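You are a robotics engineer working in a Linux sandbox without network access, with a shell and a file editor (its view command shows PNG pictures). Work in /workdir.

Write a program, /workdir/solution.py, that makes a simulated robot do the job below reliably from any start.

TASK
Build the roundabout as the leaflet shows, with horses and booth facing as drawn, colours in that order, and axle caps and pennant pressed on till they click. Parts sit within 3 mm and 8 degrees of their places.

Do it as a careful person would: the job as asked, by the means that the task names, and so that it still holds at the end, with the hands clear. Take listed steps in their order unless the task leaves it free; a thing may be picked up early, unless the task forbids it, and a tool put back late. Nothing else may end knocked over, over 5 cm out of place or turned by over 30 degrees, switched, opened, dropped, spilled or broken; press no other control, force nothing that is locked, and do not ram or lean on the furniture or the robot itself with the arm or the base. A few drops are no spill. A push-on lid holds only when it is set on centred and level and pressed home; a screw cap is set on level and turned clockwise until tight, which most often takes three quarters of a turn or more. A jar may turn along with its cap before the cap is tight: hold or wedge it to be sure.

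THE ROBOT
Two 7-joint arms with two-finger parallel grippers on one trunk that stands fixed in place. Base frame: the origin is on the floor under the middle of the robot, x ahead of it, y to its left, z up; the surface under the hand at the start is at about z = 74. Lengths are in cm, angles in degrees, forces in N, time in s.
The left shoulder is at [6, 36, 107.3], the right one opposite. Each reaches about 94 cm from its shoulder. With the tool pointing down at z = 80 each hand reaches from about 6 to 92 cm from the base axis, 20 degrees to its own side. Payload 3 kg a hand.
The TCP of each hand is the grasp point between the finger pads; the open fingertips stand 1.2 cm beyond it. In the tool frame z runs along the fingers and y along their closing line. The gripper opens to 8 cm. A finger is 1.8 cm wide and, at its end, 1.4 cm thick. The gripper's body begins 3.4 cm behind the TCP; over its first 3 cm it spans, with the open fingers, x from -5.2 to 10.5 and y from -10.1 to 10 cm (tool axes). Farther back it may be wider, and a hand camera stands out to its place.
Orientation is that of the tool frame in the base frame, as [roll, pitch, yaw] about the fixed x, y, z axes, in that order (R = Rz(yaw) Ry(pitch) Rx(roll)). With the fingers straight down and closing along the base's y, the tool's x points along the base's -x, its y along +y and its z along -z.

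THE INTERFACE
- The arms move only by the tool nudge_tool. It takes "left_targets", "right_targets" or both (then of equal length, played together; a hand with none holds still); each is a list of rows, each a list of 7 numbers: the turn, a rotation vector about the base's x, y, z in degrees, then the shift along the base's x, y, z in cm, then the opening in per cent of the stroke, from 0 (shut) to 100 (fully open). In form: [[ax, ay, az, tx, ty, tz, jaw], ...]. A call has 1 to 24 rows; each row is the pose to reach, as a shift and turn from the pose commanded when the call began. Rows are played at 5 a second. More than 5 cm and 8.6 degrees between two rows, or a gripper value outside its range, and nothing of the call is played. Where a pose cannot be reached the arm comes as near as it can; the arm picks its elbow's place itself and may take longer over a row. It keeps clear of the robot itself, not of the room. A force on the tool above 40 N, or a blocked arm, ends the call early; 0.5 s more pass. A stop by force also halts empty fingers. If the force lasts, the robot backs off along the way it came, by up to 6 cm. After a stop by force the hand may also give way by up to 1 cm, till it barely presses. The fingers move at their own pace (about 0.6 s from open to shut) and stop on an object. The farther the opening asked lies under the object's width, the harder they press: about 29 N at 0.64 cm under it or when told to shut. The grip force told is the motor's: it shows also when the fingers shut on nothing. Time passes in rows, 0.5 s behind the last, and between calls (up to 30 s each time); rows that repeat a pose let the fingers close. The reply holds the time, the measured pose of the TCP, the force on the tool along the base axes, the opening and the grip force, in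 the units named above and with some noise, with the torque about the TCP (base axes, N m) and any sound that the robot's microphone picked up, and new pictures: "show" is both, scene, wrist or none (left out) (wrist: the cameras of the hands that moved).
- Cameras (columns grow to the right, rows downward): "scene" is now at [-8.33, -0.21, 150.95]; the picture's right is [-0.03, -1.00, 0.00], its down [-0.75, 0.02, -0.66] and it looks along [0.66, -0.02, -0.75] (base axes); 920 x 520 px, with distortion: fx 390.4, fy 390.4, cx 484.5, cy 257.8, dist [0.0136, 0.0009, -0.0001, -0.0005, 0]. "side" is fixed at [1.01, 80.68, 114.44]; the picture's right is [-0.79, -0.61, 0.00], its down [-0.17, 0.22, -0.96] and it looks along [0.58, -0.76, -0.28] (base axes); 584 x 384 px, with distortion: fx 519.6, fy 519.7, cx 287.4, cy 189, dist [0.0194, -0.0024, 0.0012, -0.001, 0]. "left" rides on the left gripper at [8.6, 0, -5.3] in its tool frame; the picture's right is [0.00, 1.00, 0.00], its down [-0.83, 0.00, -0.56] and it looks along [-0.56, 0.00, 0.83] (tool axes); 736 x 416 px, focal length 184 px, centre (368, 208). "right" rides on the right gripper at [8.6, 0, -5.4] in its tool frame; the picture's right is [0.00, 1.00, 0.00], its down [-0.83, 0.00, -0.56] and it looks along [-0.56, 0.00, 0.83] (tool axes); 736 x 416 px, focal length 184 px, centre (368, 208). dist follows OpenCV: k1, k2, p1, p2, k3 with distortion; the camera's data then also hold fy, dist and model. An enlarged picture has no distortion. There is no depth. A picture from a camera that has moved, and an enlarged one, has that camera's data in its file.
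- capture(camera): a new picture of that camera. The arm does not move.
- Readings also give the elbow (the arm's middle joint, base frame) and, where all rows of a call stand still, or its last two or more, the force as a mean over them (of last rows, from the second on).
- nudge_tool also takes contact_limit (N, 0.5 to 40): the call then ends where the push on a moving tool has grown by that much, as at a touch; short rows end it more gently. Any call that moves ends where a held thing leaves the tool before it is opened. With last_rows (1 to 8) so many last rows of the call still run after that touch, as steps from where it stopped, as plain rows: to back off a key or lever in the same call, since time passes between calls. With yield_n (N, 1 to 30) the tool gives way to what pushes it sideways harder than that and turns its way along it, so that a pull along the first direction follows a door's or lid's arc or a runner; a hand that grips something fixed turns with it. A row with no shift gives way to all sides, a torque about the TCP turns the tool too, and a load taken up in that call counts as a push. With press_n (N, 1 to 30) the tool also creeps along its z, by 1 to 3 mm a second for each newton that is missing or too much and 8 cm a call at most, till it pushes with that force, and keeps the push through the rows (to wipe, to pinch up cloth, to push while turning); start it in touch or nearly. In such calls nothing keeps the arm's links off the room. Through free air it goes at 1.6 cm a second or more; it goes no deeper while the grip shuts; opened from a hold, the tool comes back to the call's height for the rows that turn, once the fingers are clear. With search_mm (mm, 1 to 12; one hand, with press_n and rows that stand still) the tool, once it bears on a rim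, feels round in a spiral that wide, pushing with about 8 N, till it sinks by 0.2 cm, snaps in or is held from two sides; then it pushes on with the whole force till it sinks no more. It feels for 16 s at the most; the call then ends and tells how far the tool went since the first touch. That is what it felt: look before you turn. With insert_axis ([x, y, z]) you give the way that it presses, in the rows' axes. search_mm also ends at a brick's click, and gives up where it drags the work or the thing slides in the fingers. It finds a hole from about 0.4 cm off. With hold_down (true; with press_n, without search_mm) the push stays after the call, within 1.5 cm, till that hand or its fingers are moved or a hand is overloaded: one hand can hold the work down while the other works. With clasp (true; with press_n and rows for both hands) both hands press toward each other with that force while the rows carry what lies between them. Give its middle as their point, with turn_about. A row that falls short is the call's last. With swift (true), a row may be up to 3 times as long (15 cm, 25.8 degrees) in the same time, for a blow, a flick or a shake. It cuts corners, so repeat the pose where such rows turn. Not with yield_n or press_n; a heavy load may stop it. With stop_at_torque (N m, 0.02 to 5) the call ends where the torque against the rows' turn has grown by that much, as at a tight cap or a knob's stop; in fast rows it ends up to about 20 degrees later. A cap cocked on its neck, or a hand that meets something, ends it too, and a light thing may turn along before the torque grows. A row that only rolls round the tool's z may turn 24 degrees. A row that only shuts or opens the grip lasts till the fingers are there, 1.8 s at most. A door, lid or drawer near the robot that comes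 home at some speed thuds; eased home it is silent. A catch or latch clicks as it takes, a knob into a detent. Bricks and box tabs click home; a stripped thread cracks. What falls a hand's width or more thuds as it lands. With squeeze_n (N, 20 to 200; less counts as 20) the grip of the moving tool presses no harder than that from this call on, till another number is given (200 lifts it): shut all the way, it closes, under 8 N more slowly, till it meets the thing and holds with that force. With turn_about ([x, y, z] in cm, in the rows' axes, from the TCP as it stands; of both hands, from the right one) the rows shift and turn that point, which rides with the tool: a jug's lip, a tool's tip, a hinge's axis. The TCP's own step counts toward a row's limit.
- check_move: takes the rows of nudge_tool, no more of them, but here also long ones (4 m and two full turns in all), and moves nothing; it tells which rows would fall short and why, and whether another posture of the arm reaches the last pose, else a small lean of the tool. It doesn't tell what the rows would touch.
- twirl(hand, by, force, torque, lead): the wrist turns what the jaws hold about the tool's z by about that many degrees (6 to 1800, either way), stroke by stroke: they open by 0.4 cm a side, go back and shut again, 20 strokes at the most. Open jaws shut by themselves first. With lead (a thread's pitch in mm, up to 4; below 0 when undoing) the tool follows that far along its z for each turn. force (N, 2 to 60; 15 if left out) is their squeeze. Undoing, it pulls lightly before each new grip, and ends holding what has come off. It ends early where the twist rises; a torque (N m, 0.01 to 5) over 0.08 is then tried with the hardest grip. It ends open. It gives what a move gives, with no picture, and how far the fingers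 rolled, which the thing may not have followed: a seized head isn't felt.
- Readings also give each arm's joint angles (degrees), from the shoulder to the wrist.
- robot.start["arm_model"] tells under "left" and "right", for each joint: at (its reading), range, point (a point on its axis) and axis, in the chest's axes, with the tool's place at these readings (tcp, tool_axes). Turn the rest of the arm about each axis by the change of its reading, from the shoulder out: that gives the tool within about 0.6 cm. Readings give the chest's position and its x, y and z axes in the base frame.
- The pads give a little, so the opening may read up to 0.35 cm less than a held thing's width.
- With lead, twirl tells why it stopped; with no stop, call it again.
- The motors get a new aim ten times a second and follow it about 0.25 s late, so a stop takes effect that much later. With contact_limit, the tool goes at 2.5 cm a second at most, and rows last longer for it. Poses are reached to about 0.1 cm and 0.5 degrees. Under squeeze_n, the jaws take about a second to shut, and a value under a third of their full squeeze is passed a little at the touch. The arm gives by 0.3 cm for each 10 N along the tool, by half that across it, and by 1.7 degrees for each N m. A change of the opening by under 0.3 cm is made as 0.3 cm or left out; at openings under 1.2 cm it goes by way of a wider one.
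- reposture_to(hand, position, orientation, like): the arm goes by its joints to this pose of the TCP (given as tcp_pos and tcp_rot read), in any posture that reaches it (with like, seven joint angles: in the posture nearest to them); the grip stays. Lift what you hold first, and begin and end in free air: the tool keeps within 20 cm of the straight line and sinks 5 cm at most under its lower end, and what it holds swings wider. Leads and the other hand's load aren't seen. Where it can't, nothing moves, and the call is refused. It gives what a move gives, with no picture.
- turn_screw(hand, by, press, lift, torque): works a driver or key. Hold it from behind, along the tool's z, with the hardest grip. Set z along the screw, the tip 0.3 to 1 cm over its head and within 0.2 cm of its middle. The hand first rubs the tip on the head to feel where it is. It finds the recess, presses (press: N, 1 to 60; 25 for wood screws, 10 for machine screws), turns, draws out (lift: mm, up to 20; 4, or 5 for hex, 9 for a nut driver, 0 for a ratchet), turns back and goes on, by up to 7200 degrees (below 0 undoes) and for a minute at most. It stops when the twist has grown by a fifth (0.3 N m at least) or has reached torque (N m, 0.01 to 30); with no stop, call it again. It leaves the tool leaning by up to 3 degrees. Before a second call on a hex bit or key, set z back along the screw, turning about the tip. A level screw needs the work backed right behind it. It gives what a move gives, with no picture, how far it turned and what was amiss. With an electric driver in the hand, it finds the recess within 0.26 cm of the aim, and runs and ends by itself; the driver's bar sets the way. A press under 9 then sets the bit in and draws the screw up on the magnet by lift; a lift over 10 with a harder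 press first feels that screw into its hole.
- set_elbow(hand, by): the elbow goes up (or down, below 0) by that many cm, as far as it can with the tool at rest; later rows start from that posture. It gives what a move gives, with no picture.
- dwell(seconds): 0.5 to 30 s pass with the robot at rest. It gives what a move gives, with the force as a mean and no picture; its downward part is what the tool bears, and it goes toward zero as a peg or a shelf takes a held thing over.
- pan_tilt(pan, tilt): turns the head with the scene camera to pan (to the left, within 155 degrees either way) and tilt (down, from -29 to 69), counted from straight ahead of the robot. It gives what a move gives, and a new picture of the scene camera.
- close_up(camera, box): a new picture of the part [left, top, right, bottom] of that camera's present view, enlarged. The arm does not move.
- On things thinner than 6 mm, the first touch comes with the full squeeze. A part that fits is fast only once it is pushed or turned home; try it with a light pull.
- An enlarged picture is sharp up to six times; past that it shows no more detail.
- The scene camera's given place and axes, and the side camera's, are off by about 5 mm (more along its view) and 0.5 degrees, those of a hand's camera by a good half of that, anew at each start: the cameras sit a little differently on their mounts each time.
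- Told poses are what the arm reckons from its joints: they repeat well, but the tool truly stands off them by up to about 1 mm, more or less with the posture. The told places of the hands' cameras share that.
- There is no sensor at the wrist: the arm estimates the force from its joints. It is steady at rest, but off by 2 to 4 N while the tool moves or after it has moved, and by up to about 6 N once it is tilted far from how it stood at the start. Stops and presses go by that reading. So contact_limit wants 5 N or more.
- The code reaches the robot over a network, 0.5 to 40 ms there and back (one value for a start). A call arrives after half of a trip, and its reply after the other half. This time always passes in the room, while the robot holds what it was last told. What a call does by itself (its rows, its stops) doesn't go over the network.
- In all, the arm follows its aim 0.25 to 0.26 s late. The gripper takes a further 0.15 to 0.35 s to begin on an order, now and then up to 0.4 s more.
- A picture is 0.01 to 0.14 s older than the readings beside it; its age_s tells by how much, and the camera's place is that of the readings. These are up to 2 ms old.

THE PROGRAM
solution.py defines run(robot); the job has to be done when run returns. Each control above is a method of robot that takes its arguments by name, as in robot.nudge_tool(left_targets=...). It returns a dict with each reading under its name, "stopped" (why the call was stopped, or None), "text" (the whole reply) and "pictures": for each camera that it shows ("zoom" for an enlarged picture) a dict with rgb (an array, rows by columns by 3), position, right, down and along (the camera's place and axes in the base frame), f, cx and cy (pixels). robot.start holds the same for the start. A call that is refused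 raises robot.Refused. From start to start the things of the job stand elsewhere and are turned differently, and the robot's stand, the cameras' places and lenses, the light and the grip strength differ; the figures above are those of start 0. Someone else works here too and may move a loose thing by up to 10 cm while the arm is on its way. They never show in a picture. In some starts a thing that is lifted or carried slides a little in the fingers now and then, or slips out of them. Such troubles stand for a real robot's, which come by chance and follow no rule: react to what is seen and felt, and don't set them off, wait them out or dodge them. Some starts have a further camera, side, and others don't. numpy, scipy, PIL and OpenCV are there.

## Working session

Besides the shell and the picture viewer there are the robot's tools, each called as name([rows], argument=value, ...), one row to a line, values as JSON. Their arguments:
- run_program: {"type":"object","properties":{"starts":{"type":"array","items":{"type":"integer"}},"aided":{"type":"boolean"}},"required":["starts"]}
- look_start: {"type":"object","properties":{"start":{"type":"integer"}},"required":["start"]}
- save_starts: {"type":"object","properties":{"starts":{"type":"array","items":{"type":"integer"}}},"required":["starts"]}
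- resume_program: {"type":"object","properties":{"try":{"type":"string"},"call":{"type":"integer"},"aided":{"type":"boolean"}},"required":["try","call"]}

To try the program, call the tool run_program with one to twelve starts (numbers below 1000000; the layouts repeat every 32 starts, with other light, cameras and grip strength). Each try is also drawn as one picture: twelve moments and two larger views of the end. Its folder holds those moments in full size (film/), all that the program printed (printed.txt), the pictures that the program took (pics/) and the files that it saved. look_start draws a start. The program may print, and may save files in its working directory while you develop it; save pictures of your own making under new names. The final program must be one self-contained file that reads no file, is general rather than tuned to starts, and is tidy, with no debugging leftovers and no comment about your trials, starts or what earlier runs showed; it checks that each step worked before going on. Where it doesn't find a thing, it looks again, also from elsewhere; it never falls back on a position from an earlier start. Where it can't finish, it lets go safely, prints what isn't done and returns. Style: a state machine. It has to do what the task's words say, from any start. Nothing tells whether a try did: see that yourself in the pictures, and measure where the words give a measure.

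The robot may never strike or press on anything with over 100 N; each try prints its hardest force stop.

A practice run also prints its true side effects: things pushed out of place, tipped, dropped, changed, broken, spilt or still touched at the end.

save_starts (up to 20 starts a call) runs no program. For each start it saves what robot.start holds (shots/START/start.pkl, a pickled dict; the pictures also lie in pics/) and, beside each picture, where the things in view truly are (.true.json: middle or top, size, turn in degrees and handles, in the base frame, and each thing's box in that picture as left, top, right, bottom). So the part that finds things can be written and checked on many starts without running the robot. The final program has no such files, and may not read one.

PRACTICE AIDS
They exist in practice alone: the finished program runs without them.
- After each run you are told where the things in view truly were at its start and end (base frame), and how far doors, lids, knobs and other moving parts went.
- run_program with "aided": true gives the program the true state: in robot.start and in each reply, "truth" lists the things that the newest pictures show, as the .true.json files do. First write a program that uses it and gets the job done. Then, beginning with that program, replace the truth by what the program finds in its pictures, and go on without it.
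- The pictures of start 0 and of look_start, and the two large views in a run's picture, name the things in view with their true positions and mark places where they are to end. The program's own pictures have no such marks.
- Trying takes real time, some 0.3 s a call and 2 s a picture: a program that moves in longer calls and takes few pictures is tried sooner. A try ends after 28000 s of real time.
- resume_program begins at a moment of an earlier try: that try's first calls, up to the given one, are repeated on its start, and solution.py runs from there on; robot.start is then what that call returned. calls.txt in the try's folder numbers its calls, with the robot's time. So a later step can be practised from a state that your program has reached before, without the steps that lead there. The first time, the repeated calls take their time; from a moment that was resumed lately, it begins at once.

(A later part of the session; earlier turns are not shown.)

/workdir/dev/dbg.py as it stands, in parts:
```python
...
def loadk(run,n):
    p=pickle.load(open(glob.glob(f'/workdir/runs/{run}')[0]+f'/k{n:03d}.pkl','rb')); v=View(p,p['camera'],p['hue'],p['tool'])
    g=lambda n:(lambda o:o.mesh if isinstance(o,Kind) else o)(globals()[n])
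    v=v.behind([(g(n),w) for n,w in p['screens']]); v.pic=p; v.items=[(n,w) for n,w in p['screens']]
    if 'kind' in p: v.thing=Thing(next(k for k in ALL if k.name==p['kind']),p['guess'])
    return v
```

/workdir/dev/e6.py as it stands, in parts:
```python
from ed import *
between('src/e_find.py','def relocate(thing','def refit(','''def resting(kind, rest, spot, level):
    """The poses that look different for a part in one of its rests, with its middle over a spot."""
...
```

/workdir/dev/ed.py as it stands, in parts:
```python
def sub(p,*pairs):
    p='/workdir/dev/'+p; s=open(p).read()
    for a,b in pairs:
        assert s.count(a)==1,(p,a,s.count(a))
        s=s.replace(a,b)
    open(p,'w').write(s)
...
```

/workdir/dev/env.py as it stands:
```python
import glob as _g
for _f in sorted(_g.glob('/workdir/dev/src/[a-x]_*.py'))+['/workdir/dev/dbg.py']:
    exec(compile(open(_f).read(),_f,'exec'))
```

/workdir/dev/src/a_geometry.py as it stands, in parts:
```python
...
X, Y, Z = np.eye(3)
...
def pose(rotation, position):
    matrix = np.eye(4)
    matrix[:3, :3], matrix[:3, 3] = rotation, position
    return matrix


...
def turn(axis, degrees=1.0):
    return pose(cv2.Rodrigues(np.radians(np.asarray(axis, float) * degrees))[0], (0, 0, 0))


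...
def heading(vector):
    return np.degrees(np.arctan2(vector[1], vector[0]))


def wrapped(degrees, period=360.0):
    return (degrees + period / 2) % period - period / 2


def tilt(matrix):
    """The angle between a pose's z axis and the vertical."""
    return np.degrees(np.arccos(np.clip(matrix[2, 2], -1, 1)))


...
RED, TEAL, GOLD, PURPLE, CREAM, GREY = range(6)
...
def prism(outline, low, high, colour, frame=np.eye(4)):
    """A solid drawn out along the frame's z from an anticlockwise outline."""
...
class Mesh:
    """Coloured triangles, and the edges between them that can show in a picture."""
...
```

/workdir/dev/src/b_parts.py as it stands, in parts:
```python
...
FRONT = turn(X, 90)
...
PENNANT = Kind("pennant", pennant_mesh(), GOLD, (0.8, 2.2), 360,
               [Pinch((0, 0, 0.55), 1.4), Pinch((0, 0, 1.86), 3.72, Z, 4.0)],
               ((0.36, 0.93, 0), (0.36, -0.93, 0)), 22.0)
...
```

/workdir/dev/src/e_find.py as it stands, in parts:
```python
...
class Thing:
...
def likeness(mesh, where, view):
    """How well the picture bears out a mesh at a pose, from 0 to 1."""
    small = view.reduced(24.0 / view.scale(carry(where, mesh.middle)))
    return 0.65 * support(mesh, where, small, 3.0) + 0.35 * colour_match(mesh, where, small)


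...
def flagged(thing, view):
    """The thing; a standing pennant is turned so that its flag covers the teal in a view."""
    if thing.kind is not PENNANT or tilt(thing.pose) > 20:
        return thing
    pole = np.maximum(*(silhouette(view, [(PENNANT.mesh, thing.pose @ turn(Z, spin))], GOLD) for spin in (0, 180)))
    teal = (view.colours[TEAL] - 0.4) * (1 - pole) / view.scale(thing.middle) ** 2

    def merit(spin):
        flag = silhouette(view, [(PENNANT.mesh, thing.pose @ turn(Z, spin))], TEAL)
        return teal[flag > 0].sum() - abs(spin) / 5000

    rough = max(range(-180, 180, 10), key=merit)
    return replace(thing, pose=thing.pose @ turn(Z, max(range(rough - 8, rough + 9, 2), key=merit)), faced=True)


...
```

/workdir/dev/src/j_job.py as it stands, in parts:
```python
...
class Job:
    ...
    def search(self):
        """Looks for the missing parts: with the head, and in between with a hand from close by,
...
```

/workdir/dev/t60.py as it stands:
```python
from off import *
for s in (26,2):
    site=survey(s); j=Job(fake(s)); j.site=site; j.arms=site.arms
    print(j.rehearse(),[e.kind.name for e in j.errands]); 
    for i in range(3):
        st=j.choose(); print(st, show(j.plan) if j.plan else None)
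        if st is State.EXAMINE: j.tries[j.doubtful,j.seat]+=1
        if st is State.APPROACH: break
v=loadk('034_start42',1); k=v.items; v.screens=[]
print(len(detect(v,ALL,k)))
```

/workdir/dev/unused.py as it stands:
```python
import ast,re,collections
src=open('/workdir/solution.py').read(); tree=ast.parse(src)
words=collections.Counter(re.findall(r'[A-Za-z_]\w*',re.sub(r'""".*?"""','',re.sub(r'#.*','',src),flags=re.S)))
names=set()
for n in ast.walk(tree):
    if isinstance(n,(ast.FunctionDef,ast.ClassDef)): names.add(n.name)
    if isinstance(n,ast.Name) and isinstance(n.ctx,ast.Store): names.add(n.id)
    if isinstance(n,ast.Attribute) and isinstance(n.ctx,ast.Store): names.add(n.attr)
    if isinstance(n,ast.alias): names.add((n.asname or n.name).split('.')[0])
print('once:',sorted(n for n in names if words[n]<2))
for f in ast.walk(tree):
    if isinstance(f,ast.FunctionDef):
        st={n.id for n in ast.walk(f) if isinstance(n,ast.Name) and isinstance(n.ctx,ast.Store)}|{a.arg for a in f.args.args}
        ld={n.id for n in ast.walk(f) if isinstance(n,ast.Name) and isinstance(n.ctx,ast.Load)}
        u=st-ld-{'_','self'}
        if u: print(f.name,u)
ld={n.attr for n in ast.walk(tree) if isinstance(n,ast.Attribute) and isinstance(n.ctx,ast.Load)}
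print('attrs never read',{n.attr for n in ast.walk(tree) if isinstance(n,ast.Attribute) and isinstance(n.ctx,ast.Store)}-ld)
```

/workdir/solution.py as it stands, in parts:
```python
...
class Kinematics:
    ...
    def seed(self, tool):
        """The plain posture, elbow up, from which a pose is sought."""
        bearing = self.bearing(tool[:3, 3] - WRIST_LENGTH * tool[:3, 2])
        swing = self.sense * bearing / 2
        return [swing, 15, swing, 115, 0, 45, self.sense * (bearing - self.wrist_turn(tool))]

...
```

run_program(starts=[127,103,109,98,138,125], aided=true)

```text
start 127: the program ran to its end; ended at 900 s after 579 calls; force stops 0; side effects: none; picture: runs/040_start127/film.png
truly, at the start (base frame, cm): thrust collar middle [76.8, 32.9, 74.4], turned -160.0 degrees; large gear middle [40.3, 18.8, 75.2], turned -38.0 degrees; idler gear middle [73.8, -25.4, 74.5], turned -108.0 degrees; red crank wheel middle [50.9, 17.7, 75.5], turned 66.0 degrees; pay booth middle [60.1, -8.0, 76.1], turned -104.0 degrees; roundabout deck middle [66.0, 28.9, 75.0], turned 85.0 degrees; red horse middle [78.2, 19.7, 75.9], turned -132.0 degrees; teal horse middle [71.3, -9.5, 75.9], turned -115.0 degrees; yellow horse middle [81.6, -31.9, 75.9], turned -58.0 degrees; red horse middle [62.1, -14.0, 75.9], turned 38.0 degrees; teal horse middle [42.1, 3.9, 75.9], turned -54.0 degrees; yellow horse middle [55.4, -5.5, 75.9], turned -53.0 degrees; purple striped drum middle [77.2, 6.8, 75.1], turned -157.0 degrees; red striped drum middle [56.7, -13.2, 75.1], turned 82.0 degrees; striped canopy middle [67.2, -38.9, 75.3], turned -133.0 degrees; axle cap middle [49.2, -0.8, 74.5], turned -34.0 degrees
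truly, at the end (base frame, cm): thrust collar middle [64.7, 8.0, 76.4], turned 125.0 degrees; large gear middle [64.7, 8.0, 78.0], turned -150.0 degrees; idler gear middle [64.7, 2.5, 77.3], turned -90.0 degrees; red crank wheel middle [64.7, -0.6, 78.3], turned -90.0 degrees; pay booth middle [69.1, -0.3, 78.1], turned -90.0 degrees; roundabout deck middle [64.7, 8.0, 80.2], turned 29.0 degrees; red horse middle [69.4, 8.0, 81.3], turned 89.0 degrees; teal horse middle [62.4, 4.0, 81.3], turned -31.0 degrees; yellow horse middle [67.0, 4.0, 81.3], turned 29.0 degrees; red horse middle [60.1, 8.0, 81.3], turned -91.0 degrees; teal horse middle [67.0, 12.0, 81.3], turned 149.0 degrees; yellow horse middle [62.5, 12.0, 81.3], turned -151.0 degrees; purple striped drum middle [64.7, 8.0, 82.3], turned 150.0 degrees; red striped drum middle [64.7, 8.0, 84.5], turned -90.0 degrees; striped canopy middle [64.7, 8.0, 86.9], turned -135.0 degrees; axle cap middle [64.7, 2.5, 78.5], turned -154.0 degrees
The roundabout is built.

start 103: the program ran to its end; ended at 880 s after 559 calls; force stops 0; side effects: none; picture: runs/040_start103/film.png
truly, at the start (base frame, cm): thrust collar middle [79.2, 7.4, 74.4], turned -154.0 degrees; large gear middle [62.0, 33.0, 75.2], turned 84.0 degrees; idler gear middle [73.0, -9.9, 74.5], turned -98.0 degrees; red crank wheel middle [76.8, -16.9, 75.5], turned 86.0 degrees; pay booth middle [82.4, -17.9, 76.1], turned 75.0 degrees; roundabout deck middle [76.6, 25.4, 75.0], turned -36.0 degrees; red horse middle [57.2, 3.4, 75.9], turned -43.0 degrees; teal horse middle [82.6, -2.3, 75.9], turned 102.0 degrees; yellow horse middle [47.8, 1.6, 75.9], turned -146.0 degrees; red horse middle [44.3, -3.8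, 75.9], turned 59.0 degrees; teal horse middle [57.4, -17.4, 75.9], turned -23.0 degrees; yellow horse middle [49.5, -12.1, 75.9], turned -170.0 degrees; purple striped drum middle [61.1, 18.7, 75.1], turned -69.0 degrees; red striped drum middle [90.8, -25.9, 75.1], turned 111.0 degrees; striped canopy middle [85.3, -37.5, 75.3], turned 33.0 degrees; axle cap middle [81.3, 12.3, 74.5], turned 153.0 degrees
truly, at the end (base frame, cm): thrust collar middle [69.7, 8.0, 76.4], turned 145.0 degrees; large gear middle [69.7, 8.0, 78.0], turned -150.0 degrees; idler gear middle [69.7, 2.5, 77.3], turned 0.0 degrees; red crank wheel middle [69.7, -0.6, 78.3], turned -90.0 degrees; pay booth middle [74.1, -0.3, 78.1], turned -90.0 degrees; roundabout deck middle [69.7, 8.1, 80.2], turned 150.0 degrees; red horse middle [74.3, 8.1, 81.3], turned 90.0 degrees; teal horse middle [67.4, 4.1, 81.3], turned -30.0 degrees; yellow horse middle [72.0, 4.1, 81.3], turned 31.0 degrees; red horse middle [65.1, 8.0, 81.3], turned -90.0 degrees; teal horse middle [72.0, 12.0, 81.3], turned 149.0 degrees; yellow horse middle [67.4, 12.0, 81.3], turned -150.0 degrees; purple striped drum middle [69.7, 8.0, 82.3], turned -90.0 degrees; red striped drum middle [69.7, 8.0, 84.5], turned 91.0 degrees; striped canopy middle [69.7, 8.0, 86.9], turned 0.0 degrees; axle cap middle [69.7, -0.6, 78.5], turned -101.0 degrees
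The roundabout is built.

start 109: the program ran to its end; ended at 1058 s after 694 calls; force stops 0; side effects: none; picture: runs/040_start109/film.png
truly, at the start (base frame, cm): thrust collar middle [49.2, -5.6, 74.4], turned 132.0 degrees; large gear middle [52.9, 21.7, 75.2], turned -96.0 degrees; idler gear middle [53.8, -20.7, 74.5], turned -143.0 degrees; red crank wheel middle [65.5, -15.8, 75.5], turned 135.0 degrees; pay booth middle [74.1, -21.7, 76.1], turned -173.0 degrees; roundabout deck middle [73.6, 28.1, 75.0], turned -86.0 degrees; red horse middle [54.2, 4.9, 75.9], turned -99.0 degrees; teal horse middle [90.0, -29.2, 75.9], turned 37.0 degrees; yellow horse middle [53.4, -14.0, 75.9], turned 43.0 degrees; red horse middle [62.5, 22.6, 75.9], turned 125.0 degrees; teal horse middle [79.8, 3.4, 75.9], turned -103.0 degrees; yellow horse middle [44.4, 9.3, 75.9], turned 92.0 degrees; purple striped drum middle [68.5, -7.1, 75.1], turned -157.0 degrees; red striped drum middle [74.8, 16.8, 75.1], turned 48.0 degrees; striped canopy middle [69.3, -38.0, 75.3], turned -150.0 degrees; axle cap middle [57.7, -13.8, 74.5], turned 74.0 degrees
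truly, at the end (base frame, cm): thrust collar middle [64.7, 8.0, 76.4], turned -64.0 degrees; large gear middle [64.7, 8.0, 78.0], turned 90.0 degrees; idler gear middle [64.7, 2.5, 77.3], turned 180.0 degrees; red crank wheel middle [64.7, -0.6, 78.3], turned -88.0 degrees; pay booth middle [69.1, -0.3, 78.1], turned -90.0 degrees; roundabout deck middle [64.7, 8.0, 80.2], turned -150.0 degrees; red horse middle [69.3, 8.0, 81.3], turned 90.0 degrees; teal horse middle [66.9, 12.0, 81.3], turned 150.0 degrees; yellow horse middle [62.3, 11.9, 81.3], turned -150.0 degrees; red horse middle [60.1, 7.9, 81.3], turned -90.0 degrees; teal horse middle [62.4, 4.0, 81.3], turned -30.0 degrees; yellow horse middle [67.1, 4.1, 81.3], turned 30.0 degrees; purple striped drum middle [64.7, 8.0, 82.3], turned 30.0 degrees; red striped drum middle [64.7, 8.0, 84.5], turned 150.0 degrees; striped canopy middle [64.7, 8.0, 86.9], turned -45.0 degrees; axle cap middle [64.7, -0.6, 78.5], turned -60.0 degrees
The axle cap slipped out of the fingers.
The axle cap slipped out of the fingers.
The red horse slipped out of the fingers.
The yellow horse slipped out of the fingers.
The roundabout is built.

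start 98: the program ran to its end; ended at 1015 s after 647 calls; force stops 0; side effects: none; picture: runs/040_start98/film.png
truly, at the start (base frame, cm): thrust collar middle [82.1, 9.2, 74.4], turned -109.0 degrees; large gear middle [61.9, 26.4, 75.2], turned -40.0 degrees; idler gear middle [48.1, -20.9, 74.5], turned -84.0 degrees; red crank wheel middle [69.1, -20.6, 75.5], turned -23.0 degrees; pay booth middle [76.9, -13.6, 76.1], turned 154.0 degrees; roundabout deck middle [77.3, 19.8, 75.0], turned 69.0 degrees; red horse middle [59.9, -11.0, 75.9], turned 25.0 degrees; teal horse middle [63.5, -26.0, 75.9], turned 175.0 degrees; yellow horse middle [92.8, -29.4, 75.9], turned 70.0 degrees; red horse middle [59.1, -35.6, 75.9], turned 171.0 degrees; teal horse middle [58.8, 7.4, 75.9], turned 107.0 degrees; yellow horse middle [58.1, 0.6, 75.9], turned -102.0 degrees; purple striped drum middle [80.8, -21.4, 75.1], turned 71.0 degrees; red striped drum middle [54.6, -18.5, 75.1], turned 79.0 degrees; striped canopy middle [75.8, -38.1, 75.3], turned -71.0 degrees; axle cap middle [63.7, 14.1, 74.5], turned -35.0 degrees
truly, at the end (base frame, cm): thrust collar middle [69.7, 3.0, 76.4], turned 161.0 degrees; large gear middle [69.7, 3.0, 78.0], turned -90.0 degrees; idler gear middle [69.7, -2.5, 77.3], turned 180.0 degrees; red crank wheel middle [69.7, -5.6, 78.3], turned -90.0 degrees; pay booth middle [74.1, -5.2, 78.1], turned -90.0 degrees; roundabout deck middle [69.7, 3.1, 80.2], turned -90.0 degrees; red horse middle [65.1, 3.0, 81.3], turned -90.0 degrees; teal horse middle [67.5, -1.0, 81.3], turned -30.0 degrees; yellow horse middle [67.3, 7.0, 81.3], turned -150.0 degrees; red horse middle [74.3, 3.2, 81.3], turned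 90.0 degrees; teal horse middle [72.0, 7.1, 81.3], turned 150.0 degrees; yellow horse middle [72.1, -0.9, 81.3], turned 30.0 degrees; purple striped drum middle [69.7, 3.0, 82.3], turned 90.0 degrees; red striped drum middle [69.7, 3.0, 84.5], turned -152.0 degrees; striped canopy middle [69.7, 3.0, 86.9], turned -45.0 degrees; axle cap middle [69.7, -5.6, 78.5], turned -5.0 degrees
The large gear slipped out of the fingers.
The deck slipped out of the fingers.
The roundabout is built.

start 138: the program ran to its end; ended at 1170 s after 734 calls; force stops 0; side effects: none; picture: runs/040_start138/film.png
truly, at the start (base frame, cm): thrust collar middle [54.2, 0.5, 74.4], turned 69.0 degrees; large gear middle [66.0, 28.4, 75.2], turned -104.0 degrees; idler gear middle [87.3, 5.4, 74.5], turned 25.0 degrees; red crank wheel middle [62.8, 8.3, 75.5], turned -177.0 degrees; pay booth middle [56.7, -6.1, 76.1], turned -175.0 degrees; roundabout deck middle [80.3, 31.4, 75.0], turned -167.0 degrees; red horse middle [62.6, -1.7, 75.9], turned 145.0 degrees; teal horse middle [86.7, -1.2, 75.9], turned 60.0 degrees; yellow horse middle [49.8, -11.0, 75.9], turned -172.0 degrees; red horse middle [82.4, -20.8, 75.9], turned 129.0 degrees; teal horse middle [65.0, -16.3, 75.9], turned 53.0 degrees; yellow horse middle [64.2, -22.8, 75.9], turned 96.0 degrees; purple striped drum middle [69.4, -25.7, 75.1], turned -43.0 degrees; red striped drum middle [52.5, -17.8, 75.1], turned -28.0 degrees; striped canopy middle [85.4, -31.4, 75.3], turned 163.0 degrees; axle cap middle [91.0, 17.1, 74.5], turned 34.0 degrees
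truly, at the end (base frame, cm): thrust collar middle [74.9, 8.2, 76.4], turned 82.0 degrees; large gear middle [74.8, 8.2, 78.0], turned -91.0 degrees; idler gear middle [74.8, 2.6, 77.3], turned -91.0 degrees; red crank wheel middle [74.7, -0.5, 78.3], turned -91.0 degrees; pay booth middle [79.1, -0.2, 78.1], turned -91.0 degrees; roundabout deck middle [74.8, 8.2, 80.2], turned -151.0 degrees; red horse middle [79.4, 8.2, 81.3], turned 89.0 degrees; teal horse middle [72.5, 4.2, 81.3], turned -31.0 degrees; yellow horse middle [72.6, 12.1, 81.3], turned -151.0 degrees; red horse middle [70.3, 8.2, 81.3], turned -91.0 degrees; teal horse middle [77.1, 12.1, 81.3], turned 149.0 degrees; yellow horse middle [77.2, 4.2, 81.3], turned 28.0 degrees; purple striped drum middle [74.8, 8.1, 82.3], turned 29.0 degrees; red striped drum middle [74.9, 8.1, 84.5], turned 89.0 degrees; striped canopy middle [74.9, 8.1, 86.9], turned -136.0 degrees; axle cap middle [74.7, -0.4, 78.5], turned 36.0 degrees
The deck slipped out of the fingers.
The roundabout is built.

start 125: the program ran to its end; ended at 904 s after 572 calls; force stops 0; side effects: none; picture: runs/040_start125/film.png
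truly, at the start (base frame, cm): thrust collar middle [79.6, 8.8, 74.4], turned -74.0 degrees; large gear middle [77.7, -4.0, 75.2], turned -22.0 degrees; idler gear middle [46.1, 10.0, 74.5], turned 79.0 degrees; red crank wheel middle [40.0, -33.1, 75.5], turned 136.0 degrees; pay booth middle [49.8, -5.8, 76.1], turned 24.0 degrees; roundabout deck middle [56.0, 18.0, 75.0], turned 0.0 degrees; red horse middle [57.6, -28.2, 75.9], turned 86.0 degrees; teal horse middle [58.5, -17.2, 75.9], turned -160.0 degrees; yellow horse middle [68.1, -17.9, 75.9], turned -95.0 degrees; red horse middle [74.4, -20.2, 75.9], turned 104.0 degrees; teal horse middle [69.2, -39.9, 75.9], turned -159.0 degrees; yellow horse middle [78.9, -22.4, 75.9], turned 30.0 degrees; purple striped drum middle [77.7, -11.9, 75.1], turned 53.0 degrees; red striped drum middle [53.2, -26.0, 75.1], turned 134.0 degrees; striped canopy middle [72.7, -49.4, 75.3], turned -173.0 degrees; axle cap middle [48.8, -16.0, 74.5], turned 94.0 degrees
truly, at the end (base frame, cm): thrust collar middle [64.7, -2.0, 76.4], turned 151.0 degrees; large gear middle [64.7, -2.0, 78.0], turned -31.0 degrees; idler gear middle [64.7, -7.5, 77.3], turned 90.0 degrees; red crank wheel middle [64.7, -10.6, 78.3], turned -89.0 degrees; pay booth middle [69.1, -10.3, 78.1], turned -90.0 degrees; roundabout deck middle [64.7, -2.0, 80.2], turned 90.0 degrees; red horse middle [60.2, -2.0, 81.3], turned -90.0 degrees; teal horse middle [62.5, -6.0, 81.3], turned -30.0 degrees; yellow horse middle [62.4, 2.0, 81.3], turned -150.0 degrees; red horse middle [69.3, -1.9, 81.3], turned 90.0 degrees; teal horse middle [67.0, 2.0, 81.3], turned 150.0 degrees; yellow horse middle [67.1, -5.9, 81.3], turned 29.0 degrees; purple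 striped drum middle [64.7, -2.0, 82.3], turned -150.0 degrees; red striped drum middle [64.7, -2.0, 84.5], turned -150.0 degrees; striped canopy middle [64.7, -2.0, 86.9], turned 90.0 degrees; axle cap middle [64.7, -7.5, 78.5], turned -27.0 degrees
The roundabout is built.
```

```bash
cd /workdir/dev; python brief.py '040*' | grep "==\|snaps\|shift_model\|examine\|find_model\|lower->CARRY\|propped" | cut -c1-120 | tr '\n' ';' | cut -c1-2500; echo; python - <<'E'
import cv2,glob,numpy as np
ims=[]
for r in sorted(glob.glob('/workdir/runs/040_*')):
    f=sorted(glob.glob(r+'/v*_relocate.jpg'))[-1]; ims.append(cv2.resize(cv2.imread(f),(460,260)))
cv2.imwrite('s1.png',np.vstack([np.hstack(ims[i:i+3]) for i in (0,3)]))
E
```

```text
== 040_start103;  snaps 3;== 040_start109;  [274] examine->CHOOSE (2.1s);  snaps 3;== 040_start125;  snaps 3;== 040_start127;  snaps 3;== 040_start138;  [124] examine->SEARCH (1.6s);  [146] shift_model->CHOOSE (13.7s);  [146] shift_model->CHOOSE (0.0s);  [183] shift_model->CHOOSE (11.8s);  [183] shift_model->CHOOSE (0.0s);  snaps 3;== 040_start98;  snaps 3;
```

View /workdir/dev/s1.png

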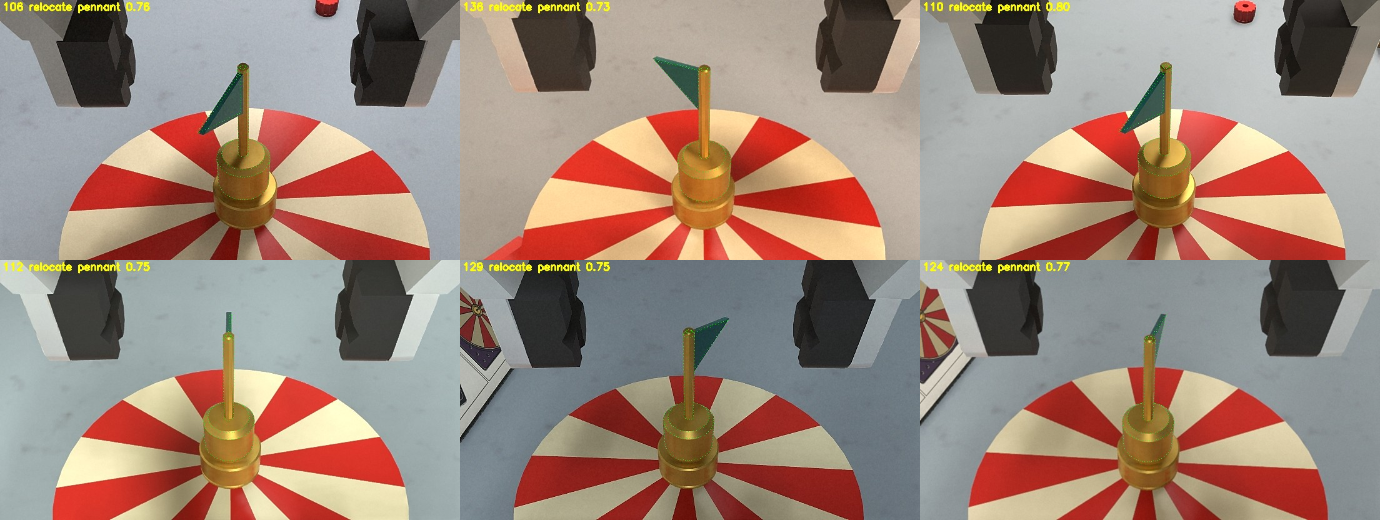

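```bash
cd /workdir/runs; for r in 034_* 038_* 040_*; do echo -n "$r: "; grep -E "(relocate|refit) pennant" $r/log.txt | tail -5 | sed -E 's/.*(relocate|refit) pennant ([0-9.]+) .*yaw ([-0-9.]+) tilt ([0-9.]+).*/\1 \2 y\3/' | tr '\n' '|'; echo; done
```

```text
034_start33: relocate 0.81 y-179.9|relocate 0.82 y178.5|refit 0.86 y174.5|refit 0.85 y-90.2|relocate 0.75 y-90.1|
034_start36: relocate 0.84 y-45.8|relocate 0.85 y-46.0|refit 0.88 y-49.9|refit 0.87 y-89.8|relocate 0.75 y-90.9|
034_start39: relocate 0.74 y174.3|relocate 0.88 y173.6|refit 0.85 y171.7|refit 0.82 y-90.4|relocate 0.75 y-86.7|
034_start42: relocate 0.87 y-8.2|relocate 0.82 y-12.9|refit 0.83 y-13.3|refit 0.88 y-91.0|relocate 0.74 y-91.0|
034_start45: relocate 0.88 y-137.9|relocate 0.88 y-137.6|refit 0.90 y-137.3|refit 0.87 y-90.3|relocate 0.76 y-89.5|
034_start51: relocate 0.85 y-178.1|relocate 0.85 y167.4|refit 0.85 y167.4|refit 0.85 y-89.8|relocate 0.74 y-90.1|
034_start58: relocate 0.88 y178.5|relocate 0.86 y168.3|refit 0.88 y168.4|refit 0.89 y-90.2|relocate 0.77 y-89.8|
034_start63: relocate 0.80 y-4.8|relocate 0.87 y-9.0|refit 0.84 y-9.2|refit 0.81 y-89.4|relocate 0.76 y-92.8|
038_start106: relocate 0.71 y-16.8|relocate 0.81 y-12.1|refit 0.78 y1.9|refit 0.80 y-91.8|relocate 0.75 y-109.5|
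038_start119: relocate 0.86 y-110.7|relocate 0.83 y-104.0|refit 0.84 y-104.0|refit 0.79 y-89.8|relocate 0.77 y-92.8|
038_start122: relocate 0.82 y156.3|relocate 0.88 y150.5|refit 0.87 y150.4|refit 0.87 y-90.3|relocate 0.76 y-90.5|
038_start124: relocate 0.86 y-73.3|relocate 0.86 y-76.8|refit 0.85 y-76.9|refit 0.85 y-90.3|relocate 0.74 y-89.8|
040_start103: relocate 0.86 y-5.6|relocate 0.86 y-10.2|refit 0.84 y-10.2|refit 0.81 y-90.0|relocate 0.76 y-95.1|
040_start109: relocate 0.89 y-135.5|relocate 0.89 y-135.6|refit 0.87 y-135.6|refit 0.84 y-90.5|relocate 0.73 y-91.0|
040_start125: relocate 0.81 y-178.4|relocate 0.82 y175.2|refit 0.83 y175.1|refit 0.82 y-90.3|relocate 0.80 y-95.1|
040_start127: relocate 0.77 y-8.3|relocate 0.86 y-13.5|refit 0.85 y-11.5|refit 0.86 y-90.2|relocate 0.75 y-91.8|
040_start138: relocate 0.86 y-27.7|relocate 0.85 y-33.5|refit 0.82 y-15.4|refit 0.84 y-90.8|relocate 0.75 y-111.5|
040_start98: relocate 0.83 y-178.7|relocate 0.88 y170.0|refit 0.83 y163.8|refit 0.85 y-90.1|relocate 0.77 y-90.1|
```

```bash
cd /workdir/dev; cat > t61.py <<'E'
from env import *
import re
ims=[]
for r in sorted(glob.glob('../runs/034_*')+glob.glob('../runs/038_*')+glob.glob('../runs/040_*')):
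    L=[l for l in open(r+'/log.txt') if re.search(r'(relocate|refit) pennant',l)][-4:]; out=[]
    for l in L:
        n=int(re.search(r'#(\d+)',l)[1]); v=loadk(r.split('/')[2],n); t=Thing(PENNANT,v.pic['found']); f=flagged(t,v)
        out.append(f'{heading(t.pose[:,0]):7.1f}>{heading(f.pose[:,0]):7.1f}')
        if r.endswith(('138','103')): ims.append(cv2.resize(cv2.imread(glob.glob(f'{r}/v{n:03d}_*')[0]),(460,260)))
    print(r[8:],' | '.join(out))
cv2.imwrite('s1.png',np.vstack([np.hstack(ims[i:i+4]) for i in (0,4)]))
E
python t61.py
```

```text
034_start33   178.5>  174.5 |   174.5> -171.5 |   -90.2>  -76.2 |   -90.1>  -88.1
034_start36   -46.0>  -50.0 |   -49.9>  -45.9 |   -89.8>  -91.8 |   -90.9>  -88.9
034_start39   173.6>  171.6 |   171.7>  171.7 |   -90.4>  -90.4 |   -86.7>  -88.7
034_start42   -12.9>  -12.9 |   -13.3>  -13.3 |   -91.0>  -91.0 |   -91.0>  -89.0
034_start45  -137.6> -137.6 |  -137.3> -137.3 |   -90.3>  -90.3 |   -89.5>  -89.5
034_start51   167.4>  167.4 |   167.4>  167.4 |   -89.8>  -89.8 |   -90.1>  -88.1
034_start58   168.3>  168.3 |   168.4>  168.4 |   -90.2>  -90.2 |   -89.8>  -89.8
034_start63    -9.0>   -9.0 |    -9.2>   -9.2 |   -89.4>  -89.4 |   -92.8>  -90.8
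038_start106   -12.1>    1.9 |     1.9>   15.9 |   -91.8> -109.8 |  -109.5> -107.5
038_start119  -104.0> -104.0 |  -104.0> -104.0 |   -89.8>  -89.8 |   -92.8>  -90.8
038_start122   150.5>  150.5 |   150.4>  150.4 |   -90.3>  -90.3 |   -90.5>  -90.5
038_start124   -76.8>  -76.8 |   -76.9>  -76.9 |   -90.3>  -90.3 |   -89.8>  -87.8
040_start103   -10.2>  -10.2 |   -10.2>  -10.2 |   -90.0>  -90.0 |   -95.1>  -93.1
040_start109  -135.6> -135.6 |  -135.6> -135.6 |   -90.5>  -90.5 |   -91.0>  -91.0
040_start125   175.2>  175.2 |   175.1>  175.1 |   -90.3>  -90.3 |   -95.1>  -93.1
040_start127   -13.5>  -11.5 |   -11.5>  -13.5 |   -90.2>  -94.2 |   -91.8>  -89.8
040_start138   -33.5>  -15.5 |   -15.4>  -33.4 |   -90.8> -112.8 |  -111.5> -111.5
040_start98   170.0>  164.0 |   163.8>  173.8 |   -90.1>  -80.1 |   -90.1>  -86.1
```

View /workdir/dev/s1.png

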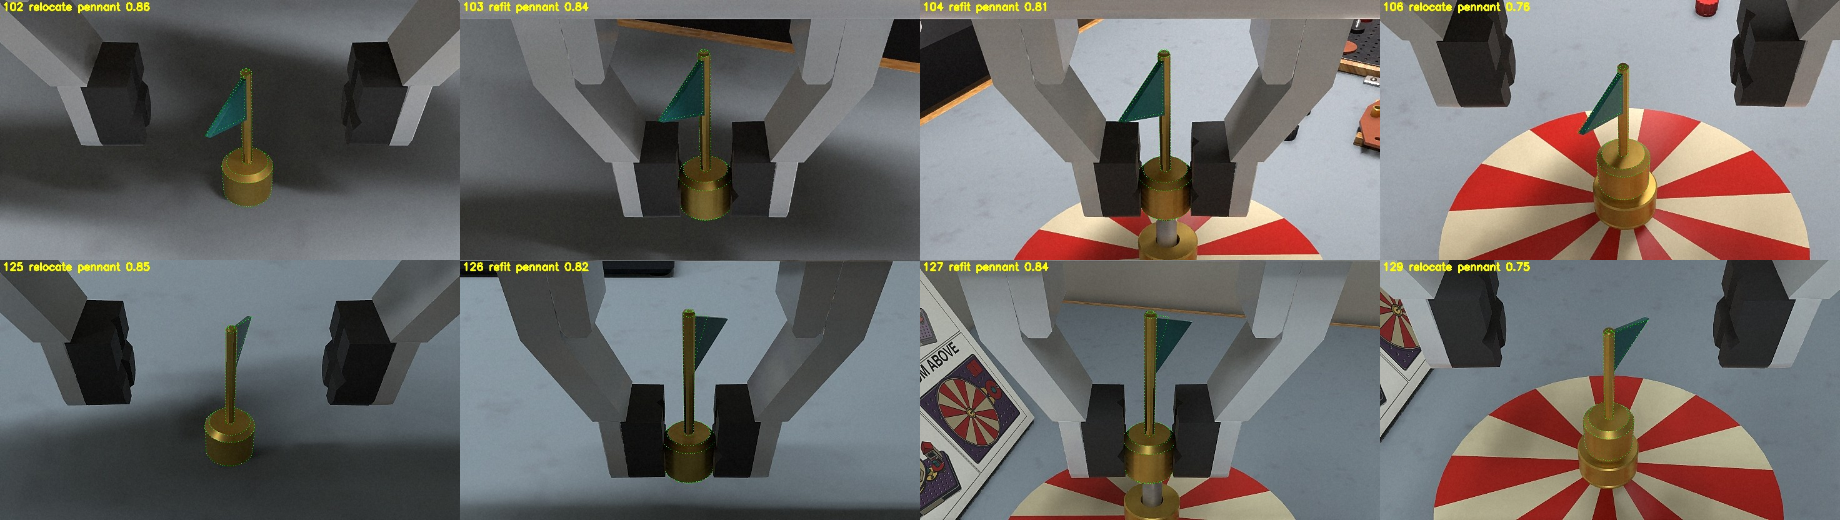

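```bash
cd /workdir/dev; cat > t62.py <<'E'
from env import *
import re
from multiprocessing import Pool
FLAG=Mesh(prism([(0.12, 2.55), (1.7, 3.11), (0.12, 3.63)], -0.02, 0.02, TEAL, FRONT))
def one(r):
    L=[l for l in open(r+'/log.txt') if re.search(r'(relocate|refit) pennant',l)][-4:]
    if len(L)<4 or 'refit' not in L[1] or 'relocate' not in L[0] or 'relocate' not in L[3]: return None
    V=[loadk(r.split('/')[2],int(re.search(r'#(\d+)',l)[1])) for l in L]; Y=[heading(v.pic['found'][:,0]) for v in V]
    if tilt(V[0].pic['found'])>20: return None
    e=Y[3]-Y[2]; true=[Y[1]+e]*2+[Y[3]]*2; out=[]
    for v,y in zip(V[:3],true):
        t=Thing(PENNANT,v.pic['found']); f=flagged(t,v)
        g=max((f.pose@turn(Z,s) for s in range(-24,25,3)),key=lambda w:likeness(PENNANT.mesh,w,v))
        out.append([wrapped(heading(w[:,0])-y) for w in (t.pose,f.pose,g)])
    return r[8:],np.array(out)
R=[x for x in Pool(8).map(one,sorted(glob.glob('../runs/02[89]_*')+glob.glob('../runs/03[0148]_*')+glob.glob('../runs/040_*'))) if x]
for n,o in R:
    if abs(o).max()>5: print(n,o.round().astype(int).tolist())
A=np.array([o for _,o in R]); print(len(A),(abs(A)>6).sum(0),np.median(abs(A),0))
E
python t62.py
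```

```text
028_start11 [[-2, 0, 0], [-1, -13, -16], [-1, -1, -19]]
028_start23 [[4, 18, 0], [18, 0, 3], [18, 0, -3]]
029_start17 [[3, -1, -1], [-1, 13, 16], [-1, 13, 10]]
029_start19 [[38, 4, 4], [4, 4, 4], [4, 4, 4]]
030_start25 [[2, 2, 8], [2, 2, 2], [2, 2, 2]]
030_start29 [[8, 6, 6], [6, 4, 4], [6, 4, 4]]
034_start33 [[4, 0, -6], [0, 14, 17], [0, 14, 17]]
034_start36 [[5, 1, 4], [1, 5, 5], [1, -1, 2]]
034_start39 [[-2, -4, -1], [-4, -4, -7], [-4, -4, -7]]
034_start45 [[-1, -1, -1], [-1, -1, -1], [-1, -1, 23]]
038_start106 [[4, 18, 3], [18, 32, 32], [18, 0, 0]]
040_start103 [[5, 5, 5], [5, 5, 5], [5, 5, 5]]
040_start125 [[5, 5, 5], [5, 5, 11], [5, 5, 5]]
040_start127 [[0, 2, 5], [2, 0, 6], [2, -2, 1]]
040_start138 [[3, 21, 3], [21, 3, 6], [21, -1, 2]]
040_start98 [[6, 0, 0], [0, 10, 13], [0, 10, 7]]
33 [[3 3 2]
 [3 5 7]
 [3 3 6]] [[2.576 1.662 2.504]
 [1.555 2.625 3.348]
 [1.555 1.918 2.652]]
```

```bash
cd /workdir/dev; python - <<'E'
from ed import *
sub('src/e_find.py',('''    """The thing; a standing pennant is turned so that its flag covers the teal in a view."""''',
'''    """The thing; a standing pennant whose flag is far off the teal in a view is turned to cover it."""'''),
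('''    rough = max(range(-180, 180, 10), key=merit)
    return replace(thing, pose=thing.pose @ turn(Z, max(range(rough - 8, rough + 9, 2), key=merit)), faced=True)
''','''    best = max(range(-180, 180, 5), key=merit)
    return replace(thing, pose=thing.pose @ turn(Z, best if abs(best) > 25 else 0), faced=True)
'''))
E
python t62.py | awk '{print $1,$2,$3,$4}' | tr '\n' ' '; ./build.sh; awk 'length>120{print FNR": "length}' ../solution.py; python unused.py; grep -n -i "start \|starts\|trial\|debug\|truth\|open(\|pickle\|print(" ../solution.py | cut -c1-150; wc -l ../solution.py; head -24 ../solution.py; python t60.py 2>&1 | head -4
```

```text
028_start11 [[-2, -2, 1], 028_start23 [[4, 4, 1], 029_start17 [[3, 3, 0], 029_start19 [[38, 3, 3], 030_start25 [[2, 2, 8], 030_start29 [[8, 8, 5], 030_start30 [[4, 4, 4], 034_start33 [[4, 4, -5], 034_start36 [[5, 5, 5], 034_start39 [[-2, -2, -2], 034_start45 [[-1, -1, -1], 038_start106 [[4, 4, 4], 040_start103 [[5, 5, 5], 040_start125 [[5, 5, 5], 040_start138 [[3, 3, 3], 040_start98 [[6, 6, 0], 33 [[3 2 1] [3 3 9]  [3 3 7]] [[2.576 [1.555 1.555 3.034]  [1.555 1.555 2.835]]  once: ['__getitem__', 'check', 'examine', 'find_model', 'press', 'recover', 'rehearse', 'release', 'retreat', 'shift_model']
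attrs never read set()
195:        self.starts, self.ends = edges[:, 0:3], edges[:, 3:6]
513:            miss = length(chroma - start - share[..., None] * (end - start))
601:    first, second = (((eye - mesh.starts) * normals).sum(1) > 0 for normals in mesh.normals)
603:    spans = view.pixels(carry(local, mesh.ends[edges])) - view.pixels(carry(local, mesh.starts[edges]))
609:    points = mesh.starts[edge] + (mesh.ends[edge] - mesh.starts[edge]) * fraction[:, None]
647:    values = np.zeros(len(spread)) if start is None else np.array(start, float)
653:        def misses(trial):
655:                ((view.pixels(carry(place(trial), line.points)) - line.pixels) * line.across).sum(1)
973:                trial = (kind, len(guesses), *pixel)
974:                if guesses and trial not in done and stands_free(kind, guesses[0], view, free):
975:                    done.add(trial)
1052:    def best(starts):
1053:        poses = [refine(BASE, where, small, (0.3, 0.3, 0.4, 0.7, 0.7, 2.0), 0.3) for where in starts]
1108:    """The arm's joints as robot.start tells them; works on many postures at once."""
1840:        print("Not fitted: " + ", ".join(undone) if undone else "The roundabout is built.")
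1843:        print("Giving up:", reason)
2349:        print(f"The {thing.kind.name} slipped out of the fingers.")
2364 ../solution.py
"""Builds the model roundabout as its leaflet shows.

The head camera finds the base and the parts by fitting their meshes to its pictures. Then, step by
step, a hand takes the next part, measures it in the fingers and measures its pin with the hand
camera, threads it on by touch and checks that it sits. A part that lies badly is first set down
upright, one that is shut in is freed, and one that has slipped or been moved is looked for again.
"""

import collections
import contextlib
import copy
import functools
import itertools
from dataclasses import dataclass, replace
from enum import Enum, auto
from typing import NamedTuple

import cv2
import numpy as np
from scipy.ndimage import grey_dilation
from scipy.optimize import least_squares
from scipy.spatial.transform import Rotation

X, Y, Z = np.eye(3)
State.CHOOSE ['axle cap', 'red horse', 'pennant']
State.APPROACH r table c7.5 w1.4 pick [ 85.2 -25.1  75.6] y112 l-20 place [ 47.3 -14.7  75.6] y-8 l-20
State.CHOOSE ['pennant']
State.APPROACH r table c11.6 w3.72 pick [81.4 -2.6 75.6] y46 l20 place [43.3 -2.3 75.6] y136 l20
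```

```bash
cd /workdir; rm -rf __pycache__; md5sum solution.py; cp solution.py dev/final_a.py; python -c "
import random; random.seed(20251227); L=list(range(32)); random.shuffle(L); S=[l+32*random.randint(10,30000) for l in L]; print(S[:10]); print(S[10:21]); print(S[21:]); print(L)"
```

```text
a43aa5dc32287697b616902d8004206c  solution.py
[231593, 725786, 797881, 535419, 464919, 122995, 920402, 446870, 398398, 559773]
[246382, 180584, 261408, 856848, 557862, 904959, 716501, 474210, 395621, 109967, 51143]
[549699, 282724, 655980, 168203, 387274, 843185, 883233, 862620, 357012, 814157, 872376]
[9, 26, 25, 27, 23, 19, 18, 22, 30, 29, 14, 8, 0, 16, 6, 31, 21, 2, 5, 15, 7, 3, 4, 12, 11, 10, 17, 1, 28, 20, 13, 24]
```

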